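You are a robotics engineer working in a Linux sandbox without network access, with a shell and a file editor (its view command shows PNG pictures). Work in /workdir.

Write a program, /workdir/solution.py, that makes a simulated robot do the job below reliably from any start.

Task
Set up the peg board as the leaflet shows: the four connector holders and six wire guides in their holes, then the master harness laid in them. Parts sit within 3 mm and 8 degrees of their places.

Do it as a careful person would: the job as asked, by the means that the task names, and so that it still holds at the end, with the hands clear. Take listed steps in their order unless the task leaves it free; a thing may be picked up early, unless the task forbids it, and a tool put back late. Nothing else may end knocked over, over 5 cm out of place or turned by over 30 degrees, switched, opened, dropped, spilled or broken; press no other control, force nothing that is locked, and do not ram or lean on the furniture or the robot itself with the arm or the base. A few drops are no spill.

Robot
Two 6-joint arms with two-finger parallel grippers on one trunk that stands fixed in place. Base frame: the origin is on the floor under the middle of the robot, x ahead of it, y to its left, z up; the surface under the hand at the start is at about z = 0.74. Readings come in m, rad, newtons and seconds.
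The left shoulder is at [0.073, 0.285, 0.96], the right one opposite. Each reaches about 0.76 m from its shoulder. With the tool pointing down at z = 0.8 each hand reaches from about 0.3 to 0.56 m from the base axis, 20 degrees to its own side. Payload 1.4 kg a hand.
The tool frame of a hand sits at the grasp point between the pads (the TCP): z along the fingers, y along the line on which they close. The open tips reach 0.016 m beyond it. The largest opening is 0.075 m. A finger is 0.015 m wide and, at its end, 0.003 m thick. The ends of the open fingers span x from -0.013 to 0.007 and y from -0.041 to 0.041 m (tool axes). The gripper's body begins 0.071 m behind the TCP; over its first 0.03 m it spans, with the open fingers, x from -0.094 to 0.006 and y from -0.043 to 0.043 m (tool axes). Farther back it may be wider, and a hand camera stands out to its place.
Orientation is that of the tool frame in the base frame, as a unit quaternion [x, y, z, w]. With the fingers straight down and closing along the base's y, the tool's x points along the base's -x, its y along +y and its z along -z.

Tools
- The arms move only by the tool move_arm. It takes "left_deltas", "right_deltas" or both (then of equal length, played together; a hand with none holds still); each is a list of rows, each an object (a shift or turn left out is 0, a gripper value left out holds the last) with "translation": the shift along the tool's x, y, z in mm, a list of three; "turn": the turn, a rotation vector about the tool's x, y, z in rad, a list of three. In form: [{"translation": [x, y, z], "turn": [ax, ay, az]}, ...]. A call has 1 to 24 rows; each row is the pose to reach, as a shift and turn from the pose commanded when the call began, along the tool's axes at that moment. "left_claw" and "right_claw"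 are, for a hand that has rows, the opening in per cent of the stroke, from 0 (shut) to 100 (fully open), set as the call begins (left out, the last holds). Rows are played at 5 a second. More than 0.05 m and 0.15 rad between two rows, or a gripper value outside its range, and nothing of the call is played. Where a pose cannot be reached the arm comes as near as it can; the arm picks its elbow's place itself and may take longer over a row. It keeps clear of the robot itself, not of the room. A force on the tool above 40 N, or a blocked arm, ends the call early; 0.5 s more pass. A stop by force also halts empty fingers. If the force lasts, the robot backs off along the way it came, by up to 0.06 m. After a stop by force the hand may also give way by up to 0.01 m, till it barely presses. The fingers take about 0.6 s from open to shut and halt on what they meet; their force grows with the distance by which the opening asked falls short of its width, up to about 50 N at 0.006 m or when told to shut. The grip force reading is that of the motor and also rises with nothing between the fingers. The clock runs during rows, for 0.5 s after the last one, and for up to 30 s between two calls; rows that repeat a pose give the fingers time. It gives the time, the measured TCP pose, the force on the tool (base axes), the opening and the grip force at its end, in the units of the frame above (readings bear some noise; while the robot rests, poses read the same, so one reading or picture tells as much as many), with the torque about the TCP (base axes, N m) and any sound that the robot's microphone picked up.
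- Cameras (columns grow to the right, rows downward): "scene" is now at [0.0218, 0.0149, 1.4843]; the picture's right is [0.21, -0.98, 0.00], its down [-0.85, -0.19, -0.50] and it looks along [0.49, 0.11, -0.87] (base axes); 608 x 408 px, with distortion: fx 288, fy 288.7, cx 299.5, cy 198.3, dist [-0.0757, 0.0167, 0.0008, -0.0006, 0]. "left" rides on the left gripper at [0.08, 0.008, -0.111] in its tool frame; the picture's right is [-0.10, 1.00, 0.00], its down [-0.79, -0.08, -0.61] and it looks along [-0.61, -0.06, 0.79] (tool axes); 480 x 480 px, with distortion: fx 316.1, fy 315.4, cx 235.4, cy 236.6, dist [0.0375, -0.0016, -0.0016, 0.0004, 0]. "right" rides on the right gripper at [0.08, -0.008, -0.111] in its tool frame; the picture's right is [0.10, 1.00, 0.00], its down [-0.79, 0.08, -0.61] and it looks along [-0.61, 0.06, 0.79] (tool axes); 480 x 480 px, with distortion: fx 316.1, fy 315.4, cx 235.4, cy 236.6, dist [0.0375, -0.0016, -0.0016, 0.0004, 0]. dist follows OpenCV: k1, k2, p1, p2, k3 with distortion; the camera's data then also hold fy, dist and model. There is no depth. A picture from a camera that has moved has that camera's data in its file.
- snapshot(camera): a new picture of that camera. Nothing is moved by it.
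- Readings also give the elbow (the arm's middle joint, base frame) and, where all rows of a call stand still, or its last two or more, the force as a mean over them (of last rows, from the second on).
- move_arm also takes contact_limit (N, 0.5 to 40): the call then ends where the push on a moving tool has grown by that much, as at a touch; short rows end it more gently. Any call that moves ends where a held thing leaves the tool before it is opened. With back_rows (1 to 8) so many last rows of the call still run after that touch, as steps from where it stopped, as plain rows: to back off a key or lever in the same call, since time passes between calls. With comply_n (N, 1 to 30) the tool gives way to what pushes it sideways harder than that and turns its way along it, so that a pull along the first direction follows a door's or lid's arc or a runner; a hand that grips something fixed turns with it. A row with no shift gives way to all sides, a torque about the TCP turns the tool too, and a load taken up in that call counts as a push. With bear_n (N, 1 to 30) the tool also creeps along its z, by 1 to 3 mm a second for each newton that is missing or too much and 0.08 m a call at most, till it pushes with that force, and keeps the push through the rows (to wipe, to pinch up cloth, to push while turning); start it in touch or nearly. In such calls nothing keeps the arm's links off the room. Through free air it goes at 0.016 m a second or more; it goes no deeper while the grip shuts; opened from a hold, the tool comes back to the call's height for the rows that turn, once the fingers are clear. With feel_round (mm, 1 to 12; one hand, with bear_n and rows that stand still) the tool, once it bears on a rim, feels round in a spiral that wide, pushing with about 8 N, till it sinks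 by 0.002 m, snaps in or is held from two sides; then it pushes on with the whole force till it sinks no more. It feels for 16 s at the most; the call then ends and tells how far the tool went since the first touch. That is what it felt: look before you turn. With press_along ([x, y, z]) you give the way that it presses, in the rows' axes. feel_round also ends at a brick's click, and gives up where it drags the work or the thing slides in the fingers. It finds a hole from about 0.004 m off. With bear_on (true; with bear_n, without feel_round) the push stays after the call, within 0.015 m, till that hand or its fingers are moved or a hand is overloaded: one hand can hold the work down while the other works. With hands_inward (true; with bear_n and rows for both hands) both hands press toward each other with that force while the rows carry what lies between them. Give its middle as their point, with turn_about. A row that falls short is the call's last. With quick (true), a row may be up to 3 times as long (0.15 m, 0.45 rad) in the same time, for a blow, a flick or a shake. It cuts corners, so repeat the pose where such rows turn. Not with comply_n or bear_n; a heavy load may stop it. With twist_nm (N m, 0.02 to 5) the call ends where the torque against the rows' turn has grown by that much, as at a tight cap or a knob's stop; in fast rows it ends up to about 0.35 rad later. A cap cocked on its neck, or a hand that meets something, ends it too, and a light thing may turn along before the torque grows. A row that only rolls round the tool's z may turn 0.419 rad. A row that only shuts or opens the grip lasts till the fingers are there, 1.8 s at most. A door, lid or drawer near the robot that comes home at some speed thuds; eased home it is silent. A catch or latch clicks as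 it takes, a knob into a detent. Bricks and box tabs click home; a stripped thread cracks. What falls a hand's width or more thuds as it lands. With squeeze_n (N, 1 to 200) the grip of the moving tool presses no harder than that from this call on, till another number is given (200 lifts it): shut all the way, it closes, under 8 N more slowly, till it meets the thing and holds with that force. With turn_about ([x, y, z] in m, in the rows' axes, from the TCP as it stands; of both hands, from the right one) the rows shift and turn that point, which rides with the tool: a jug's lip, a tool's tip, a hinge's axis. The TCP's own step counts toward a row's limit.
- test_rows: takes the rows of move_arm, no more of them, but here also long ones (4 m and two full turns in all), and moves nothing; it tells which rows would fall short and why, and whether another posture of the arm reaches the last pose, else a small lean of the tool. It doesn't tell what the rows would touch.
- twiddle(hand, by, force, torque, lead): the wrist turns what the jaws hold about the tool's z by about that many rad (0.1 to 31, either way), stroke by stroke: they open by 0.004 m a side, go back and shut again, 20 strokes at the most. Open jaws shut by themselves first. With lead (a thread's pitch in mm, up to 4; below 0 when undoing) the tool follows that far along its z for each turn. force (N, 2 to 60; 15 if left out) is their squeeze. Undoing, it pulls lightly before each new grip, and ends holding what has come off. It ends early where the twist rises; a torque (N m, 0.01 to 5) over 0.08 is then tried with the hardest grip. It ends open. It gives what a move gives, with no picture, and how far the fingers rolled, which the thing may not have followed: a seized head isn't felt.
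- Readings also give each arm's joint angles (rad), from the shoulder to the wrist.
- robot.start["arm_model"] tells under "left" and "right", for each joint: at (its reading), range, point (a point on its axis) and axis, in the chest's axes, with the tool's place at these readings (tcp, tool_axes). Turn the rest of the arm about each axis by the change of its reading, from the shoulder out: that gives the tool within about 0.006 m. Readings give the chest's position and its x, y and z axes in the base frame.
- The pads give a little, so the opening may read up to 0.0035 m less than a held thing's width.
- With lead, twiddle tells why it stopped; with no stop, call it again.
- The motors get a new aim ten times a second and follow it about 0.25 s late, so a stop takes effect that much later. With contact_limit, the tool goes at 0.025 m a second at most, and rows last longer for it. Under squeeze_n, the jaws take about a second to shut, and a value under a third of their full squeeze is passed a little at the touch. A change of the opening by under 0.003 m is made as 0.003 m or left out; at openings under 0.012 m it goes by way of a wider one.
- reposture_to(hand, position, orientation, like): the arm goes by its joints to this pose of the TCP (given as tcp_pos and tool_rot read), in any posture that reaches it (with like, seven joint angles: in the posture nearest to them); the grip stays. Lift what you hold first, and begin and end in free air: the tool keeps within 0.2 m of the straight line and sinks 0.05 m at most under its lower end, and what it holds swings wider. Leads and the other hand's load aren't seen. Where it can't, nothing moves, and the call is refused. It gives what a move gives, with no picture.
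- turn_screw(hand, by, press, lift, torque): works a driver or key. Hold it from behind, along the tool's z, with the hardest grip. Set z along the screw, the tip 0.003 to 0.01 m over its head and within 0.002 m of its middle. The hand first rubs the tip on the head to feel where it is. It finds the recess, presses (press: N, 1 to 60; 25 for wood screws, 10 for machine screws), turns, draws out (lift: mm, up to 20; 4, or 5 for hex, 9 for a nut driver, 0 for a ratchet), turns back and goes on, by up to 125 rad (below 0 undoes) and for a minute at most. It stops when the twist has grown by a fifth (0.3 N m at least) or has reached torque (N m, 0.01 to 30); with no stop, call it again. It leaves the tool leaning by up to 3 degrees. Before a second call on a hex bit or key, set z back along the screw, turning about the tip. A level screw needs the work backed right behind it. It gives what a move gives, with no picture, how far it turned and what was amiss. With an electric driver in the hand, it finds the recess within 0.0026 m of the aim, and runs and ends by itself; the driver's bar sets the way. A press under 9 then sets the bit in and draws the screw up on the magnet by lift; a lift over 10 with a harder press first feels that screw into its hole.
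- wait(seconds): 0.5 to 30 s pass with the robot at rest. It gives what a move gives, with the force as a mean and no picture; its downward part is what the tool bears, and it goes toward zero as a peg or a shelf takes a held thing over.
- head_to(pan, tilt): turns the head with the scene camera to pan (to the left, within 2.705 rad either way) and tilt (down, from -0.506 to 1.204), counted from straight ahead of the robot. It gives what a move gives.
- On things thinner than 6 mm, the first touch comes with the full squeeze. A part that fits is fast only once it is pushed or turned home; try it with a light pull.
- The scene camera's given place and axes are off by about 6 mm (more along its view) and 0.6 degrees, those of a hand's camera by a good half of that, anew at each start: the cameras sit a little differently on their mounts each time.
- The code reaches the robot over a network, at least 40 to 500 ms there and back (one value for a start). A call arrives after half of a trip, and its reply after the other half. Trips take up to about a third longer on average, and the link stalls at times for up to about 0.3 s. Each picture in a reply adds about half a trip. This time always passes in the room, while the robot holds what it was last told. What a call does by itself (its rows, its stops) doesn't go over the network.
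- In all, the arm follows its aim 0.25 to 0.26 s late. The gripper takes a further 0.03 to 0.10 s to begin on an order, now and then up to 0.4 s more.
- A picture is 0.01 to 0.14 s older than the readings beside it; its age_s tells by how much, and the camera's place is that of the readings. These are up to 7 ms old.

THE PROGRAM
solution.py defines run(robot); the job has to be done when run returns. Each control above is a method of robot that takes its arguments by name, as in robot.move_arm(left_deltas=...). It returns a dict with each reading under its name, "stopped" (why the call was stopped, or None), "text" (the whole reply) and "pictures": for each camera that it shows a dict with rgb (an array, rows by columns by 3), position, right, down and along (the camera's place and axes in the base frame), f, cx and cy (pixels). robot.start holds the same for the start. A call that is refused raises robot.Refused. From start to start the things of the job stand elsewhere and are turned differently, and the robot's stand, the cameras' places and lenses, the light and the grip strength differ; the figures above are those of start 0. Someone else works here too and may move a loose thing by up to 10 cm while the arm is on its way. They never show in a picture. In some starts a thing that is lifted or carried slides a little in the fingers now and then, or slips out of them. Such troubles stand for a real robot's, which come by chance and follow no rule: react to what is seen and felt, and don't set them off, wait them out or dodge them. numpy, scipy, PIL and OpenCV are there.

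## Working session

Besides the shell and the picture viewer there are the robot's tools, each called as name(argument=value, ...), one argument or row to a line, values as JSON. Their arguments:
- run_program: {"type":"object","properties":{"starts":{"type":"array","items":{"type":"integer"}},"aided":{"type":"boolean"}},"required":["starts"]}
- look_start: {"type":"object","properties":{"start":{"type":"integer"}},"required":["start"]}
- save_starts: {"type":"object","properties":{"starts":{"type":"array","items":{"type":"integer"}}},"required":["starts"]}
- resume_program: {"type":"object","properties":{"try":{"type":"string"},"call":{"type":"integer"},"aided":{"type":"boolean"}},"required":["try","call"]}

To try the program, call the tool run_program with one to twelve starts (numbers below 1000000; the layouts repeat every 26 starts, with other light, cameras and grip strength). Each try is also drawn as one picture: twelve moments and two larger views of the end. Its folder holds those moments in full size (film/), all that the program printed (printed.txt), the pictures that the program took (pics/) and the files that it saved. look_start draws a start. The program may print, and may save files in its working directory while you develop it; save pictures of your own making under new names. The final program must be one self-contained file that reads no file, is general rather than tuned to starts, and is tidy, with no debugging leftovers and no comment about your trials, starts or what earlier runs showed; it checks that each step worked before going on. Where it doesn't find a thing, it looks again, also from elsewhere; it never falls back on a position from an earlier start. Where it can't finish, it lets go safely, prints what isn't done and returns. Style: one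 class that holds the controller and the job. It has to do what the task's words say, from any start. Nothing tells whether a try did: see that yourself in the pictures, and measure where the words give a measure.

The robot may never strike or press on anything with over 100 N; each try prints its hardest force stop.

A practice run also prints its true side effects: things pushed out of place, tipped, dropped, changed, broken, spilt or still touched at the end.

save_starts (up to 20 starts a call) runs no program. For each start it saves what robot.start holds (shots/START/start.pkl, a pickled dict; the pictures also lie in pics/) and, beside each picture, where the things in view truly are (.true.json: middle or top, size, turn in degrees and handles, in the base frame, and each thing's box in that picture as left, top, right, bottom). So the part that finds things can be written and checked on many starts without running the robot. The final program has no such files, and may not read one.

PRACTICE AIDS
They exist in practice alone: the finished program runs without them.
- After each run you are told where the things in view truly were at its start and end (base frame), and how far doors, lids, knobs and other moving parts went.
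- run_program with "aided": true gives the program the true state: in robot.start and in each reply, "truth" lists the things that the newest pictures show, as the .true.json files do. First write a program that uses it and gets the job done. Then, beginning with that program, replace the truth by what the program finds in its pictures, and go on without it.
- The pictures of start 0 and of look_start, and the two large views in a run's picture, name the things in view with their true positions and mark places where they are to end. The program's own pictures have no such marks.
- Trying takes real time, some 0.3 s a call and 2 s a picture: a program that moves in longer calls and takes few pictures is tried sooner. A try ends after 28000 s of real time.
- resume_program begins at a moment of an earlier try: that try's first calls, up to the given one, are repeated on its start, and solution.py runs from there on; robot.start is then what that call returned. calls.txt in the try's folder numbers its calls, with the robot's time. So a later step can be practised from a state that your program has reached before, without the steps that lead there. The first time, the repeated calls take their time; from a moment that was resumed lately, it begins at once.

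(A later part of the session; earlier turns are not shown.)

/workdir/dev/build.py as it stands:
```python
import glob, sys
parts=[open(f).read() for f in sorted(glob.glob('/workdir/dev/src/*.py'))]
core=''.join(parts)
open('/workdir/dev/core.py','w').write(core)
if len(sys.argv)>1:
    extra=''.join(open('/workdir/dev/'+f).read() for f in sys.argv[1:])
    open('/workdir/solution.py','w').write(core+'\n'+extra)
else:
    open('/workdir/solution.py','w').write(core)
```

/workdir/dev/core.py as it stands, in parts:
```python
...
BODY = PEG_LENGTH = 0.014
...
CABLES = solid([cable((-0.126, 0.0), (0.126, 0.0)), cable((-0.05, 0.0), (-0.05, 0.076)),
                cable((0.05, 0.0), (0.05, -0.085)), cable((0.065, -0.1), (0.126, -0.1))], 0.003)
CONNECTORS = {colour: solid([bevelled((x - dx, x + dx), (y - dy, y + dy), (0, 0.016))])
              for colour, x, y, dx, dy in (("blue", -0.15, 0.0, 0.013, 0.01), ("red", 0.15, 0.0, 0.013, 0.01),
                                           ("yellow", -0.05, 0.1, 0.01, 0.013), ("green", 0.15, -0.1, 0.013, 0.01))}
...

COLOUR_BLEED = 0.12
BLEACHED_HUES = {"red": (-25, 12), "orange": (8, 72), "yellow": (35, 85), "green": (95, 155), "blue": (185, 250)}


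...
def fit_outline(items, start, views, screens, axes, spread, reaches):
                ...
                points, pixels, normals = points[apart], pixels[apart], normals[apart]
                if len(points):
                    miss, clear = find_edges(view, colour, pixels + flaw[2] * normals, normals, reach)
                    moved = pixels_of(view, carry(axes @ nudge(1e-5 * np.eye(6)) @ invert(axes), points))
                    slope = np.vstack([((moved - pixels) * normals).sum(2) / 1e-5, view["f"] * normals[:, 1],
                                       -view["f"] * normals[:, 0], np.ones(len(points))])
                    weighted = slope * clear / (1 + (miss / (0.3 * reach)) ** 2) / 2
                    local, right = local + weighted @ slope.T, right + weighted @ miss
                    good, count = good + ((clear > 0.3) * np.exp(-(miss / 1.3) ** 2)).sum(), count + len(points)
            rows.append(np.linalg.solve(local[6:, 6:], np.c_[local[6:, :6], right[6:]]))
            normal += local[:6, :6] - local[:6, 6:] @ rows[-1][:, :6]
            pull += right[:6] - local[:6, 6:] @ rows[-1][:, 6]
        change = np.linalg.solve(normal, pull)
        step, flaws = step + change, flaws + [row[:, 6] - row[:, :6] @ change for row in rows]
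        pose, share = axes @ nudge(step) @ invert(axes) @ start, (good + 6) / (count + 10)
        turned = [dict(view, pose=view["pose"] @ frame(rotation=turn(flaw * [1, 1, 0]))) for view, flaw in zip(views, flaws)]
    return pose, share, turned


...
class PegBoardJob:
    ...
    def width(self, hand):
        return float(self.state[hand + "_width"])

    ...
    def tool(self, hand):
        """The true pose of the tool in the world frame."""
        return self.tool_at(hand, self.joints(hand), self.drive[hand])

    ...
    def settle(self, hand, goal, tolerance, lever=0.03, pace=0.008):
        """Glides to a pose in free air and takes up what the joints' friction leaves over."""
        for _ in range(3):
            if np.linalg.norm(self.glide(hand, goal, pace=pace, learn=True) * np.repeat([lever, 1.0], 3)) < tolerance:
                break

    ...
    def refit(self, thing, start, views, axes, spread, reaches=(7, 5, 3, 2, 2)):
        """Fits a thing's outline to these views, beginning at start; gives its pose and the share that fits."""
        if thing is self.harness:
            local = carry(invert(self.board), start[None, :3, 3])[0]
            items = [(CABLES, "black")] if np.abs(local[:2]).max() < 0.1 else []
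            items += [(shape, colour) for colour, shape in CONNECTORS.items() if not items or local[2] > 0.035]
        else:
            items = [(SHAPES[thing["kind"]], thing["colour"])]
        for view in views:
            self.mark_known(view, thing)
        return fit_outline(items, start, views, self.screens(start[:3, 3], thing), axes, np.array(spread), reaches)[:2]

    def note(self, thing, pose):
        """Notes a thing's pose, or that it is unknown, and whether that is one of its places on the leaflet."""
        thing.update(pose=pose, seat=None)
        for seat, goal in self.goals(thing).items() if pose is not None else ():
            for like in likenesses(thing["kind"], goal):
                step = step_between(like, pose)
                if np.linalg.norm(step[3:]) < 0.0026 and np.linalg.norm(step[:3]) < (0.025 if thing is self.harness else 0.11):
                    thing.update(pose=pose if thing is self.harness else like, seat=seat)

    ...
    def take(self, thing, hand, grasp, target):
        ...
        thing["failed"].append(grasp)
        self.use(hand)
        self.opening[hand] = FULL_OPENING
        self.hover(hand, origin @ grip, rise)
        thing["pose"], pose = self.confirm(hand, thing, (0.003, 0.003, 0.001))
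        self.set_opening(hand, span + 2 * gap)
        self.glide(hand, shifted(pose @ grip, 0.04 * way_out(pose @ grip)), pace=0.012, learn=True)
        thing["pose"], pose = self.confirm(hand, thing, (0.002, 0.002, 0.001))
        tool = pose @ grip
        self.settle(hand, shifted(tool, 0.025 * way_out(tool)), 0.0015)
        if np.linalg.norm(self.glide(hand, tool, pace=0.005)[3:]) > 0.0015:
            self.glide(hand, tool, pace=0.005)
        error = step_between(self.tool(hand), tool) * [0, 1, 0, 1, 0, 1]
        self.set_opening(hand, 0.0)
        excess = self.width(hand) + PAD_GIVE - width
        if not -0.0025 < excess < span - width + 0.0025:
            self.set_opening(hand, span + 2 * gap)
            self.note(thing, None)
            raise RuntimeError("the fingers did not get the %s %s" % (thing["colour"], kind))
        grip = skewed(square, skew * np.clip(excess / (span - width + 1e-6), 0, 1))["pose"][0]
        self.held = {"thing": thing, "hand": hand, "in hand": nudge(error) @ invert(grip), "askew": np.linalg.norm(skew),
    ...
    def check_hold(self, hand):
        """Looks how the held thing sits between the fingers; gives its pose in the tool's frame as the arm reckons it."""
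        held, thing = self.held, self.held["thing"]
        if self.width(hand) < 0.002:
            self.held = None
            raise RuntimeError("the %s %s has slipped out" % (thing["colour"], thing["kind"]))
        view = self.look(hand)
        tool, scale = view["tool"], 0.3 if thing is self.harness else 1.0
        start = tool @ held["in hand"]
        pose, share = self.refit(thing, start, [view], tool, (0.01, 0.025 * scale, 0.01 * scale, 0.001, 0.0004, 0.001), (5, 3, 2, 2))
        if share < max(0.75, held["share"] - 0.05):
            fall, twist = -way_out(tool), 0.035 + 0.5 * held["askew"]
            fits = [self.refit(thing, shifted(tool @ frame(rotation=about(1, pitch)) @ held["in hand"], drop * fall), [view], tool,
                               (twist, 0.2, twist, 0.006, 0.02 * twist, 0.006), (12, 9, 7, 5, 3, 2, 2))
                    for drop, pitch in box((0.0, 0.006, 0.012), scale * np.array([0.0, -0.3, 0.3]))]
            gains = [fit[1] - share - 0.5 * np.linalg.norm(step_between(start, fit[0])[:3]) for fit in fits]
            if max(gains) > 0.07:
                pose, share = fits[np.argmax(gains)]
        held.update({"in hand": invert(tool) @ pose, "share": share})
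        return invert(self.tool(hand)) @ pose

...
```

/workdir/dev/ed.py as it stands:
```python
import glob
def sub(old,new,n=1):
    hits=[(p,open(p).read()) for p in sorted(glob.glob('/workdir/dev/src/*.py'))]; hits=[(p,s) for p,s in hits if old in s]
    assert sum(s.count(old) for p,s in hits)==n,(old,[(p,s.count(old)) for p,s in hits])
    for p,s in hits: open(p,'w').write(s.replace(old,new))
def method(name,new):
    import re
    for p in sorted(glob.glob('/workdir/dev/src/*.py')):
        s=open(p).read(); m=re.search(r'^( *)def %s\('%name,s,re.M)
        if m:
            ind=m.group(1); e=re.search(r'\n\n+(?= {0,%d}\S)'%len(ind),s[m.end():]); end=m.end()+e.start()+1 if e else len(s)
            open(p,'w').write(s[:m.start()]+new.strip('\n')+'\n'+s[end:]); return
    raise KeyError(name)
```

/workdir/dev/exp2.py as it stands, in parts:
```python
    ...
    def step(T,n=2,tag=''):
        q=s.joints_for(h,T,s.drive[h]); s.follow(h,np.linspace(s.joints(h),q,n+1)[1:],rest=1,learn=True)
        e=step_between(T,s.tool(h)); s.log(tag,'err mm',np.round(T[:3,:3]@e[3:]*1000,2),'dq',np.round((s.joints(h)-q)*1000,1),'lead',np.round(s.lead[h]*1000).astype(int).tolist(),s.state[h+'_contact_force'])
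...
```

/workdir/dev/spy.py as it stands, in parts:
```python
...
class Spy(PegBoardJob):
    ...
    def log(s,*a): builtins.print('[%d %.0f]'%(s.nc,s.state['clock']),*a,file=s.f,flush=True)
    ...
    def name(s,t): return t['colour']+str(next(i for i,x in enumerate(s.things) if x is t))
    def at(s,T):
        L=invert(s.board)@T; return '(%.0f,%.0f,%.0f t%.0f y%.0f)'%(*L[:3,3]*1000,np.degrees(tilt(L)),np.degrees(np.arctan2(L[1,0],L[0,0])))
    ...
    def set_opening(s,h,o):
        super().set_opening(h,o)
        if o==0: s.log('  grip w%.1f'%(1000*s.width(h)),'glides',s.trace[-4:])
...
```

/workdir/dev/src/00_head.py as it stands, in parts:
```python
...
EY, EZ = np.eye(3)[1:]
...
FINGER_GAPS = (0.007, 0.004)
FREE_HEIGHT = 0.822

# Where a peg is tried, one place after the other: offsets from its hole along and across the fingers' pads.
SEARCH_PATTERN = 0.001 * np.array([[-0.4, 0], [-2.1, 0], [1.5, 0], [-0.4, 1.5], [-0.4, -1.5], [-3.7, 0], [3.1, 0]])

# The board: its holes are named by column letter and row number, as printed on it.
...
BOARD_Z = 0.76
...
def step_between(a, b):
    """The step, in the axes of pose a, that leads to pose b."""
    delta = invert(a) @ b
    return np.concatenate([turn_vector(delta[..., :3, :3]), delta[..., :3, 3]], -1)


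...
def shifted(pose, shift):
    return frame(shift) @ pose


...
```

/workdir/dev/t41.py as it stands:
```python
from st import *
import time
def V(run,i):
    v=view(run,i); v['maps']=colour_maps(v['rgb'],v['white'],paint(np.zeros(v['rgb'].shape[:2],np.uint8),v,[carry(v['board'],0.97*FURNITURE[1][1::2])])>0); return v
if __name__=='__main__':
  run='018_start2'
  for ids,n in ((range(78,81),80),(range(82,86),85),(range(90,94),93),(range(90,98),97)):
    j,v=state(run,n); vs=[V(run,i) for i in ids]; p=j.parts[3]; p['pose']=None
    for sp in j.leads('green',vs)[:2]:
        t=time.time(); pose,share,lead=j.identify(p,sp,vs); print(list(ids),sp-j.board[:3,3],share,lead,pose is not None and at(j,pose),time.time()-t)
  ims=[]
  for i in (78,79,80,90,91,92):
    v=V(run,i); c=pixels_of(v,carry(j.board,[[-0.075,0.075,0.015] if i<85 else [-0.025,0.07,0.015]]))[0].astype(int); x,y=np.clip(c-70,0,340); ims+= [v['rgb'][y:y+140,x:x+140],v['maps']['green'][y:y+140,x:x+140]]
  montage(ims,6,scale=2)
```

View /tmp/a.png

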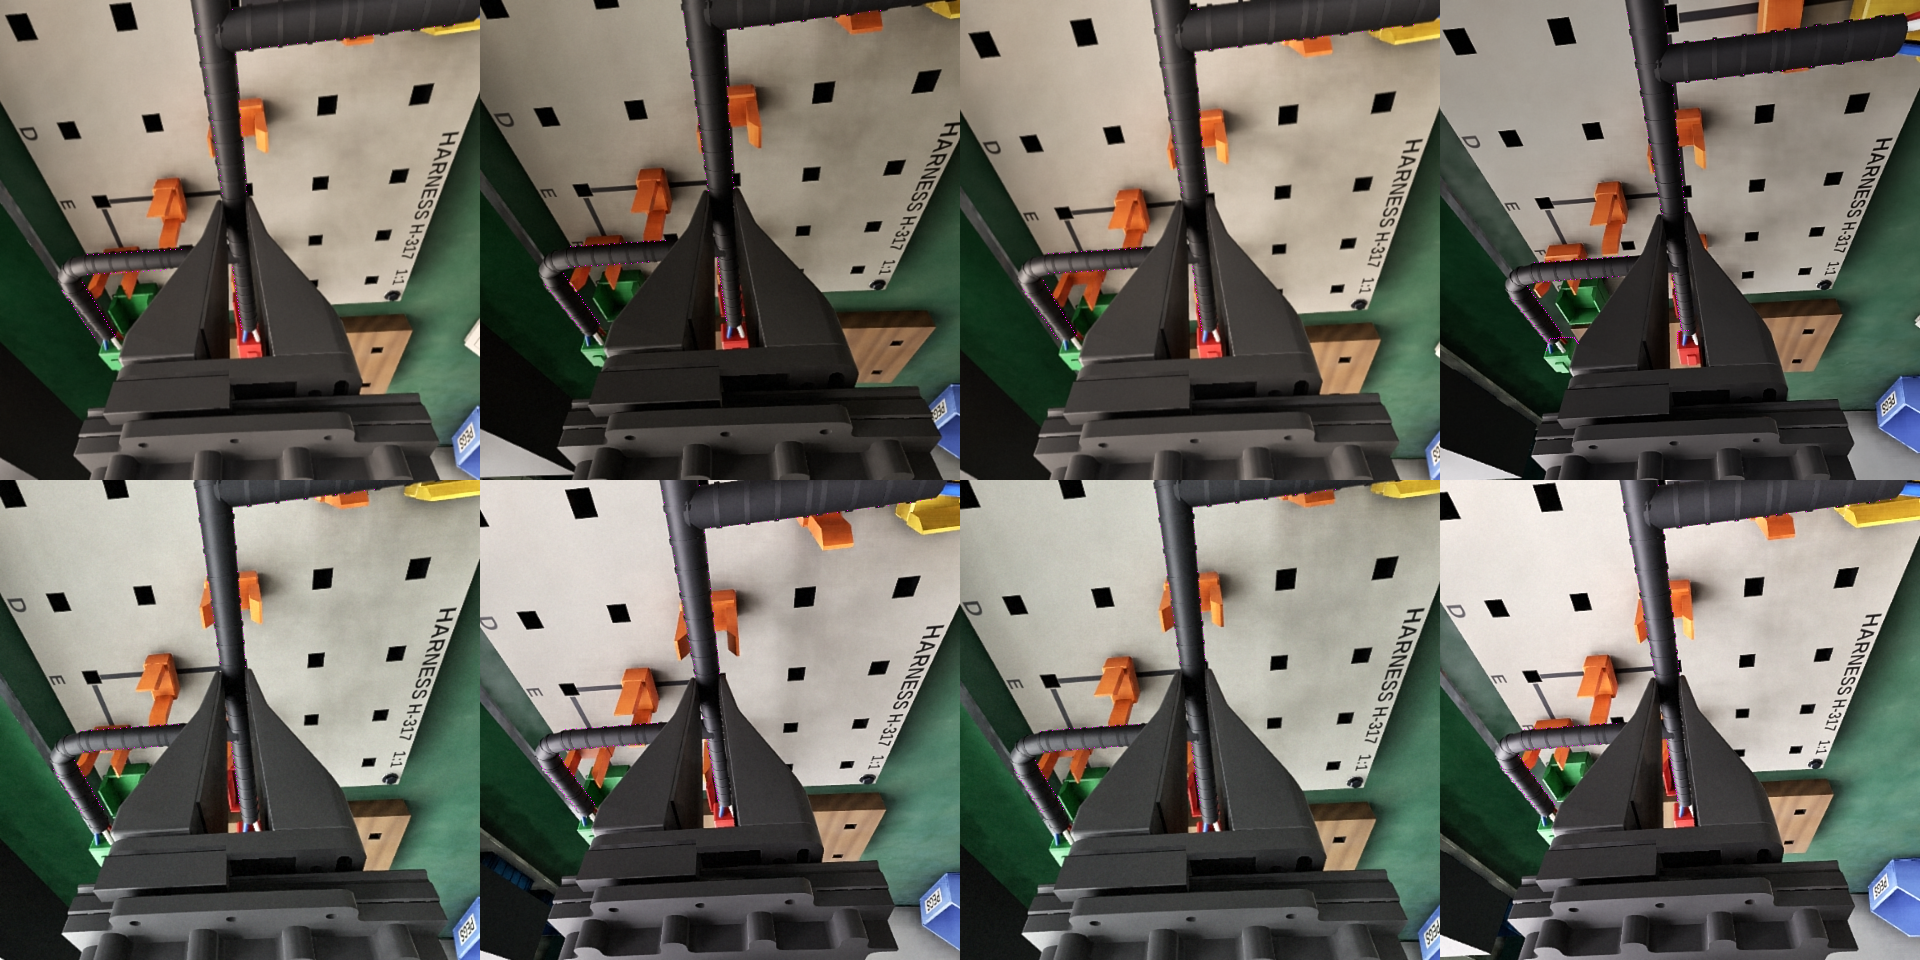

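```bash
cd /workdir/dev; export OMP_NUM_THREADS=1 OPENBLAS_NUM_THREADS=1; python3 - <<'E'
from ed import *
sub('''                    good, count = good + ((clear > 0.3) * np.exp(-(miss / 1.3) ** 2)).sum(), count + len(points)
''','''                    roughness = 2.2 if colour == "black" else 1.3
                    good, count = good + ((clear > 0.3) * np.exp(-(miss / roughness) ** 2)).sum(), count + len(points)
''')
sub('(good + 6) / (count + 10)','(good + 10 * UNSEEN_SHARE) / (count + 10)')
sub('COLOUR_BLEED = 0.12\n','COLOUR_BLEED = 0.12\nUNSEEN_SHARE = 0.6\n')
sub('''            items = [(CABLES, "black")] if np.abs(local[:2]).max() < 0.1 else []
            items += [(shape, colour) for colour, shape in CONNECTORS.items() if not items or local[2] > 0.035]
''','''            over_board, lifted = np.abs(local[:2]).max() < 0.1, local[2] > BODY + 0.012
            items = [(CABLES, "black")] if over_board or lifted else []
            items += [(shape, colour) for colour, shape in CONNECTORS.items() if lifted or not over_board]
''')
sub('''            gains = [fit[1] - share - 0.5 * np.linalg.norm(step_between(start, fit[0])[:3]) for fit in fits]
''','''            gains = [(fit[1] - share) * (abs(fit[1] - UNSEEN_SHARE) > 0.005) - 0.5 * np.linalg.norm(step_between(start, fit[0])[:3])
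                     for fit in fits]
''')
E
python3 build.py spy.py; python3 t48.py
```

```text
18_start1 | 0.56 [0.1,0.1,0.2] [-0.4,-0.1,0.3] t1/1 | 0.57 [0.2,-0.2,0.1] [0.4,0,-0.4] t1/1 | 0.64 [-0.1,0.2,-0.1] [-0.1,0,0.1] t1/1
18_start10 | 0.94 [0,0,0] [0.1,0,0] t1/1 | 0.51 [0.3,0.1,0.1] [0,0,0] t1/1 | 0.52 [0,0,0] [0,0.3,0.1] t1/2
18_start11 | 0.89 [0.1,0,0.1] [0.5,-0.1,0.1] t1/0 | 0.48 [0.5,0.2,0.2] [0,0.1,0.2] t1/1 | 0.59 [0.2,0,0.1] [0,0,0.1] t0/1
18_start3 | 0.80 [-0.1,0,0.1] [-0.2,-0.1,0.8] t0/1 | 0.59 [0,0,0] [0,-0.1,0] t1/1 | 0.75 [0,0,0] [0,0,0] t0/1
18_start3 | 0.72 [-0.1,0.4,-0.2] [-3.8,-0.1,2.9] t1/1 | 0.60 [0,-0.1,0] [-0.2,0.2,-0.1] t5/5 | 0.64 [0,0,0.1] [0,0.2,0] t5/5
18_start4 | 0.71 [-0.1,0.1,0.1] [-0.1,-0.1,0.7] t1/1 | 0.52 [0,0,0] [-0.1,0.1,0.2] t0/0 | 0.55 [0.1,0.1,0.1] [0,-0.2,0.2] t0/0
18_start5 | 0.68 [0,-0.2,0] [-0.9,-0.2,0.1] t2/2 | 0.58 [-0.1,0,0] [-0.1,0.1,-0.1] t5/4 | 0.64 [0,0,0] [-0.1,0,-0.1] t5/4
18_start7 | 0.82 [-0.1,0,0] [-0.8,0,-0.3] t1/0 | 0.67 [0,-0.1,0] [0,0.2,0] t1/1 | 0.76 [0,0,0] [-0.1,0,-0.1] t1/1
18_start7 | 0.76 [0,0,-0.1] [0,0.1,-0.2] t0/0 | 0.51 [0.5,0.2,0.3] [0,0.1,0.1] t1/0 | 0.59 [0.1,0,0.1] [0,0.4,0.3] t0/1
18_start8 | 0.82 [-0.2,0.3,-0.1] [1.4,-0.3,0] t1/2 | 0.81 [-0.1,0.1,0] [0.2,0,-0.1] t7/7 | 0.57 [0,0,0] [0,0,-0.1] t7/7
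18_start8 | 0.82 [-0.3,0.1,0] [0.1,-0.3,-0.3] t1/1 | 0.55 [0,0,0] [0.3,0.1,-0.2] t4/4 | 0.54 [0.1,0.1,0.1] [0,0.1,-0.3] t2/1
19_start12 | 0.87 [0.1,0.1,0.1] [-0.5,0,0.1] t1/1 | 0.75 [0.1,0,0.1] [-0.1,0.1,0] t1/1 | 0.79 [-0.1,0,0] [-0.3,0,-0.1] t1/1
19_start12 | 0.81 [0.1,0.2,0] [0.5,0.1,0.5] t1/1 | 0.62 [-0.4,-0.4,-0.6] [0.6,2.5,-1.0] t1/1 | 0.59 [-0.2,0.1,-0.1] [-0.2,0.4,0.2] t1/1
19_start13 | 0.90 [-0.1,0,0] [-1.4,0.1,0.4] t0/0 | 0.72 [0,0,0] [0,0.1,0.1] t1/1 | 0.79 [-0.1,0,0] [-0.2,-0.1,-0.1] t0/1
19_start13 | 0.77 [0,-0.1,0] [-0.4,-0.1,0.4] t0/0 | 0.52 [0.4,0,0.3] [0,0.2,0.2] t1/1 | 0.55 [0,-0.1,0] [0.1,0,-0.1] t1/1
19_start14 | 0.46 [0,0,0] [0.5,-0.1,0] t0/0 | 0.46 [0.1,0.1,0.1] [0,-0.1,0] t0/0 | 0.50 [0.2,0.2,0.1] [0,0.1,0.2] t0/1
19_start15 | 0.88 [0.1,0.1,-0.1] [-0.2,0.3,-0.4] t0/0 | 0.76 [0.1,0,0] [0,0.3,0] t1/1 | 0.77 [-0.1,0,0] [-0.2,-0.1,-0.1] t1/1
19_start15 | 0.73 [0,-0.1,-0.1] [-0.1,-0.1,-0.4] t0/1 | 0.55 [0.3,0,0.2] [0,-0.1,0] t0/0 | 0.61 [0,-0.1,0] [0,-0.1,0] t1/1
19_start16 | 0.87 [-0.1,-0.1,0] [-0.3,0.1,0] t0/1 | 0.81 [0,-0.1,0] [0.1,0,0.2] t1/2 | 0.79 [0,0,0] [-0.2,0,-0.1] t1/2
19_start16 | 0.81 [-0.1,-0.1,0] [0.1,-0.1,-0.1] t1/1 | 0.58 [0,0,0] [0,-0.1,-0.1] t1/1 | 0.55 [0.1,0.1,0] [0.1,0,0] t1/1
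19_start17 | 0.85 [0.1,-0.1,-0.1] [1.0,-0.1,-0.2] t1/1 | 0.57 [0.5,0.1,0.2] [0.1,0.5,0.2] t5/5 | 0.55 [0.1,0,0.1] [0.1,0,0] t6/6
19_start18 | 0.54 [-0.2,0.4,-0.4] [-0.7,-0.5,0.7] t1/1 | 0.75 [0,0.1,0.2] [-0.5,0.3,0.6] t1/1 | 0.81 [0,0,0] [-0.3,0,0.1] t2/2
19_start19 | 0.87 [0,0,0.1] [-0.5,-0.2,0.3] t1/1 | 0.81 [0,-0.1,0] [0,0,0] t1/1 | 0.81 [-0.1,0,0] [0.1,0,-0.1] t1/1
19_start2 | 0.64 [0.2,0.2,0.1] [-0.1,-0.3,0.5] t0/0 | 0.81 [0,0,0] [0,0,0] t1/1 | 0.84 [-0.1,0.1,0] [-0.1,0,0.1] t2/2
19_start26 | 0.88 [-0.3,-0.1,0] [-1.0,0,0] t0/0 | 0.87 [0,-0.1,0.1] [0,0.1,-0.1] t1/1 | 0.76 [0,0,0] [-0.1,0,0] t1/1
19_start26 | 0.84 [0,0,0.1] [-0.1,-0.1,0.1] t0/0 | 0.74 [0.1,0.1,0.1] [-0.1,-0.1,0] t5/5 | 0.65 [0,0.1,0] [-0.1,0.1,0.2] t3/3
19_start6 | 0.77 [0.3,0,0.2] [-0.1,0,0.5] t0/0 | 0.48 [0.4,0.1,0.2] [-0.1,0.1,0.3] t0/0 | 0.53 [0,0.1,0] [-0.2,0,0.4] t0/0
19_start9 | 0.62 [0,-0.1,-0.1] [-0.1,-0.1,0.2] t0/0 | 0.68 [0.1,-0.1,0.1] [0,0,0.1] t1/1 | 0.66 [-0.1,0.1,0] [-0.1,0,0.1] t1/1
```

```bash
cd /workdir/runs; python3 - <<'E'
import re,glob
for f in sorted(glob.glob('01[89]_*/log.txt')):
    L=open(f).read().split('\n')
    for k,l in enumerate(L):
        m=re.search(r'note master10 (\(\S+,\S+,1\d t.*?\)) seat (\w+) TRUE err (\[.*?\])',l)
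        if m and 'pushed' in L[k-2]:
            print(f[:11],m[1],m[2],'est err',m[3],'| hold',re.search(r'TRUE err (\[.*?\])',L[k-3])[1],'| last',re.findall(r'\[[^\[]*?\]',L[k-2])[-3:-1])
E
```

```text
018_start1/ (3,0,13 t0 y-90) None est err [0.2, 0.3, -2.0] | hold [0.1, 1.2, -0.6] | last ['[0.8, 0.6, -0.4]', '[1.2, -0.1, 3.7]']
018_start1/ (-0,1,13 t0 y-90) 10 est err [0.0, -0.5, -1.8] | hold [0.3, -0.2, -1.7] | last ['[0.5, 0.4, 1.1]', '[0.1, 0.0, 2.0]']
018_start10 (2,-1,13 t0 y-90) 10 est err [0.3, 0.0, -1.9] | hold [0.7, 0.1, 1.0] | last ['[0.9, -0.5, -0.5]', '[1.1, -0.3, 1.8]']
018_start11 (3,1,13 t1 y-90) None est err [0.6, 0.4, -2.3] | hold [0.6, 0.4, 0.1] | last ['[0.2, -0.1, -1.1]', '[1.9, 1.1, 3.6]']
018_start11 (1,-1,13 t0 y-90) 10 est err [0.2, 0.1, -2.2] | hold [-0.4, -1.0, -2.9] | last ['[-0.5, 0.4, -1.8]', '[0.2, -1.9, 2.6]']
018_start3/ (1,2,13 t0 y-90) 10 est err [-0.2, 0.1, -1.8] | hold [0.5, 0.0, -7.1] | last ['[0.7, 0.5, 0.7]', '[1.6, 2.2, 2.9]']
018_start4/ (0,1,13 t1 y-90) 10 est err [0.6, -0.2, -2.1] | hold [0.3, 0.5, -1.1] | last ['[-0.3, 0.2, -0.8]', '[-0.6, 0.4, 2.4]']
018_start5/ (0,1,13 t0 y-90) 10 est err [-0.0, 0.4, -1.9] | hold [0.1, 0.3, -7.0] | last ['[0.8, -0.7, 0.5]', '[0.7, 2.0, 2.6]']
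018_start7/ (2,2,13 t1 y-90) None est err [0.4, 0.6, -2.2] | hold [0.6, 0.3, -0.4] | last ['[0.7, -0.6, -0.6]', '[1.2, 0.5, 3.8]']
018_start7/ (0,-0,13 t1 y-90) 10 est err [0.9, -0.3, -2.0] | hold [0.0, -0.2, -2.5] | last ['[0.2, -1.1, -0.8]', '[-0.2, -0.9, 2.3]']
018_start8/ (1,1,13 t0 y-90) 10 est err [0.6, -0.1, -2.3] | hold [1.1, -1.0, -2.5] | last ['[0.9, -0.0, 4.7]', '[0.5, 0.7, 2.1]']
019_start12 (1,-2,13 t0 y-90) 10 est err [0.7, 0.2, -2.0] | hold [0.5, 0.5, -1.5] | last ['[0.2, 0.1, -0.6]', '[0.1, -1.3, 3.2]']
019_start13 (1,1,13 t0 y-89) 10 est err [0.3, -0.4, -2.1] | hold [0.6, 0.2, -1.7] | last ['[-2.4, 3.0, -3.5]', '[0.7, 0.8, 2.8]']
019_start14 (2,2,13 t0 y-90) None est err [0.6, 0.2, -2.5] | hold [0.1, 0.2, -0.5] | last ['[-1.2, 1.3, -2.9]', '[0.7, 0.8, 3.5]']
019_start14 (0,0,13 t1 y-90) 10 est err [0.8, 0.4, -2.4] | hold [-0.5, -1.3, -2.5] | last ['[0.5, -1.0, 1.1]', '[-0.6, -0.3, 1.2]']
019_start15 (-1,-0,13 t0 y-90) 10 est err [-0.2, -0.3, -1.9] | hold [0.5, 0.8, -0.5] | last ['[-0.0, -0.5, -0.5]', '[-0.4, 0.3, 3.3]']
019_start16 (1,-1,13 t0 y-90) 10 est err [0.1, 0.1, -1.9] | hold [0.3, 0.8, -0.8] | last ['[0.0, 0.8, -1.7]', '[-0.6, -1.6, 3.6]']
019_start17 (0,2,12 t1 y-90) None est err [0.9, -0.1, -3.1] | hold [0.1, -2.8, -11.9] | last ['[1.0, -0.1, 0.7]', '[1.8, -3.1, 5.8]']
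019_start17 (1,-0,13 t0 y-91) 10 est err [1.2, -0.0, -2.3] | hold [0.0, -0.8, -3.6] | last ['[0.7, -0.8, 1.7]', '[0.4, -0.5, 1.2]']
019_start18 (-0,-2,13 t0 y-90) None est err [0.1, -0.3, -2.1] | hold [0.2, 0.1, -1.6] | last ['[0.7, -1.0, -0.1]', '[-0.2, -1.0, 2.0]']
019_start18 (0,0,13 t0 y-90) 10 est err [-0.0, 0.3, -1.9] | hold [0.2, -0.5, -2.2] | last ['[-0.6, -0.5, -0.5]', '[0.6, -0.0, 2.0]']
019_start19 (0,-1,13 t0 y-90) 10 est err [-0.0, -0.2, -1.9] | hold [-0.1, 0.2, -1.7] | last ['[-0.5, -0.7, -0.5]', '[0.3, -1.0, 1.8]']
019_start2/ (-1,1,13 t0 y-90) 10 est err [-0.6, -0.1, -1.7] | hold [-0.1, -0.2, -1.4] | last ['[-0.6, 0.5, 0.4]', '[-0.9, 0.7, 1.9]']
019_start26 (1,0,13 t0 y-90) 10 est err [0.3, 0.4, -1.8] | hold [0.0, -1.3, -5.4] | last ['[-0.6, 0.5, -0.3]', '[0.9, -1.0, 3.9]']
019_start6/ (4,2,12 t0 y-90) None est err [2.1, 0.6, -2.9] | hold [0.6, 1.3, 0.3] | last ['[-0.0, -0.1, 0.5]', '[1.7, 0.1, 3.7]']
019_start6/ (1,-1,12 t1 y-91) 10 est err [1.6, 0.3, -3.1] | hold [-0.3, 0.5, -0.8] | last ['[0.4, -0.4, -0.1]', '[-0.2, 0.2, 2.3]']
019_start9/ (0,0,13 t0 y-90) 10 est err [-0.0, 0.5, -1.9] | hold [0.3, 0.8, -1.4] | last ['[0.9, 0.1, 4.0]', '[0.1, 0.5, 2.5]']
```

```bash
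cd /workdir/dev; export OMP_NUM_THREADS=1 OPENBLAS_NUM_THREADS=1; python3 - <<'E'
from ed import *
sub('''            gains = [(fit[1] - share) * (abs(fit[1] - UNSEEN_SHARE) > 0.005) - 0.5 * np.linalg.norm(step_between(start, fit[0])[:3])
                     for fit in fits]
''','''            gains = [fit[1] - share - 0.5 * np.linalg.norm(step_between(start, fit[0])[:3]) for fit in fits]
''')
sub('(good + 10 * UNSEEN_SHARE) / (count + 10)','(good + 6) / (count + 10)')
sub('UNSEEN_SHARE = 0.6\n','')
sub('''        tool = pose @ grip
        self.settle(hand, shifted(tool, 0.025''','''        tool = shifted(pose @ grip, -CABLE_DIP * EZ * (thing is self.harness))
        self.settle(hand, shifted(tool, 0.025''')
sub('error = step_between(self.tool(hand), tool) * [0, 1, 0, 1, 0, 1]','error = step_between(self.tool(hand), pose @ grip) * [0, 1, 0, 1, 0, 1]')
sub('''FREE_HEIGHT = 0.822
''','''FREE_HEIGHT = 0.822

# The fingers dip this much deeper round a cable than their clearance from the bench would let them.
CABLE_DIP = 0.0012
''')
sub('''        thing.update(pose=pose, seat=None)
''','''        thing.update(pose=pose, seat=None)
        shift, angle = (min(0.002 + 0.0002 * thing["moves"], 0.003), 0.025) if thing is self.harness else (0.0026, 0.11)
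''')
sub('''if np.linalg.norm(step[3:]) < 0.0026 and np.linalg.norm(step[:3]) < (0.025 if thing is self.harness else 0.11):''','''if np.linalg.norm(step[3:]) < shift and np.linalg.norm(step[:3]) < angle:''')
E
cat > drop.py <<'E'
class Drop(Spy):
    def __init__(s,robot):
        super().__init__(robot); s.rng=np.random.default_rng(int(abs(sum(robot.start['right_tcp_pos'])+sum(robot.start['left_tcp_pos']))*1e6)+SALT)
        s.when=set(s.rng.choice(13,NDROP,replace=False).tolist()); s.carries=0; s.hd=0; s.arm=False
    def put(s):
        t=s.held['thing']
        if s.held['tries']==0:
            if t is s.harness: s.arm=not s.hd and s.held['target'][2,3]>BOARD_Z; s.hd+=s.arm
            else: s.arm=s.carries in s.when; s.carries+=1
        super().put()
    def follow(s,hand,postures,rest=1,**k):
        if not(s.arm and s.held and rest==2): return super().follow(hand,postures,rest,**k)
        s.arm=False; f=s.rng.uniform(0.45 if s.held['thing'] is s.harness else 0.0,1.0); super().follow(hand,postures[:int(f*len(postures))+1],0)
        s.log('INJECTED drop of',s.name(s.held['thing']),'%.2f'%f,s.at(s.tool(hand)@s.held['in hand']))
        s.set_opening(hand,s.width(hand)+0.012); s.set_opening(hand,0.0); return True
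SALT,NDROP=0,2
Spy=Drop
E
python3 build.py spy.py drop.py; python3 lint.py | grep -E "undefined|globals"
```

```text
unused globals ['filling', 'run', 'spins']
undefined attrs set() unused attrs {'__init__', 'run'}
```

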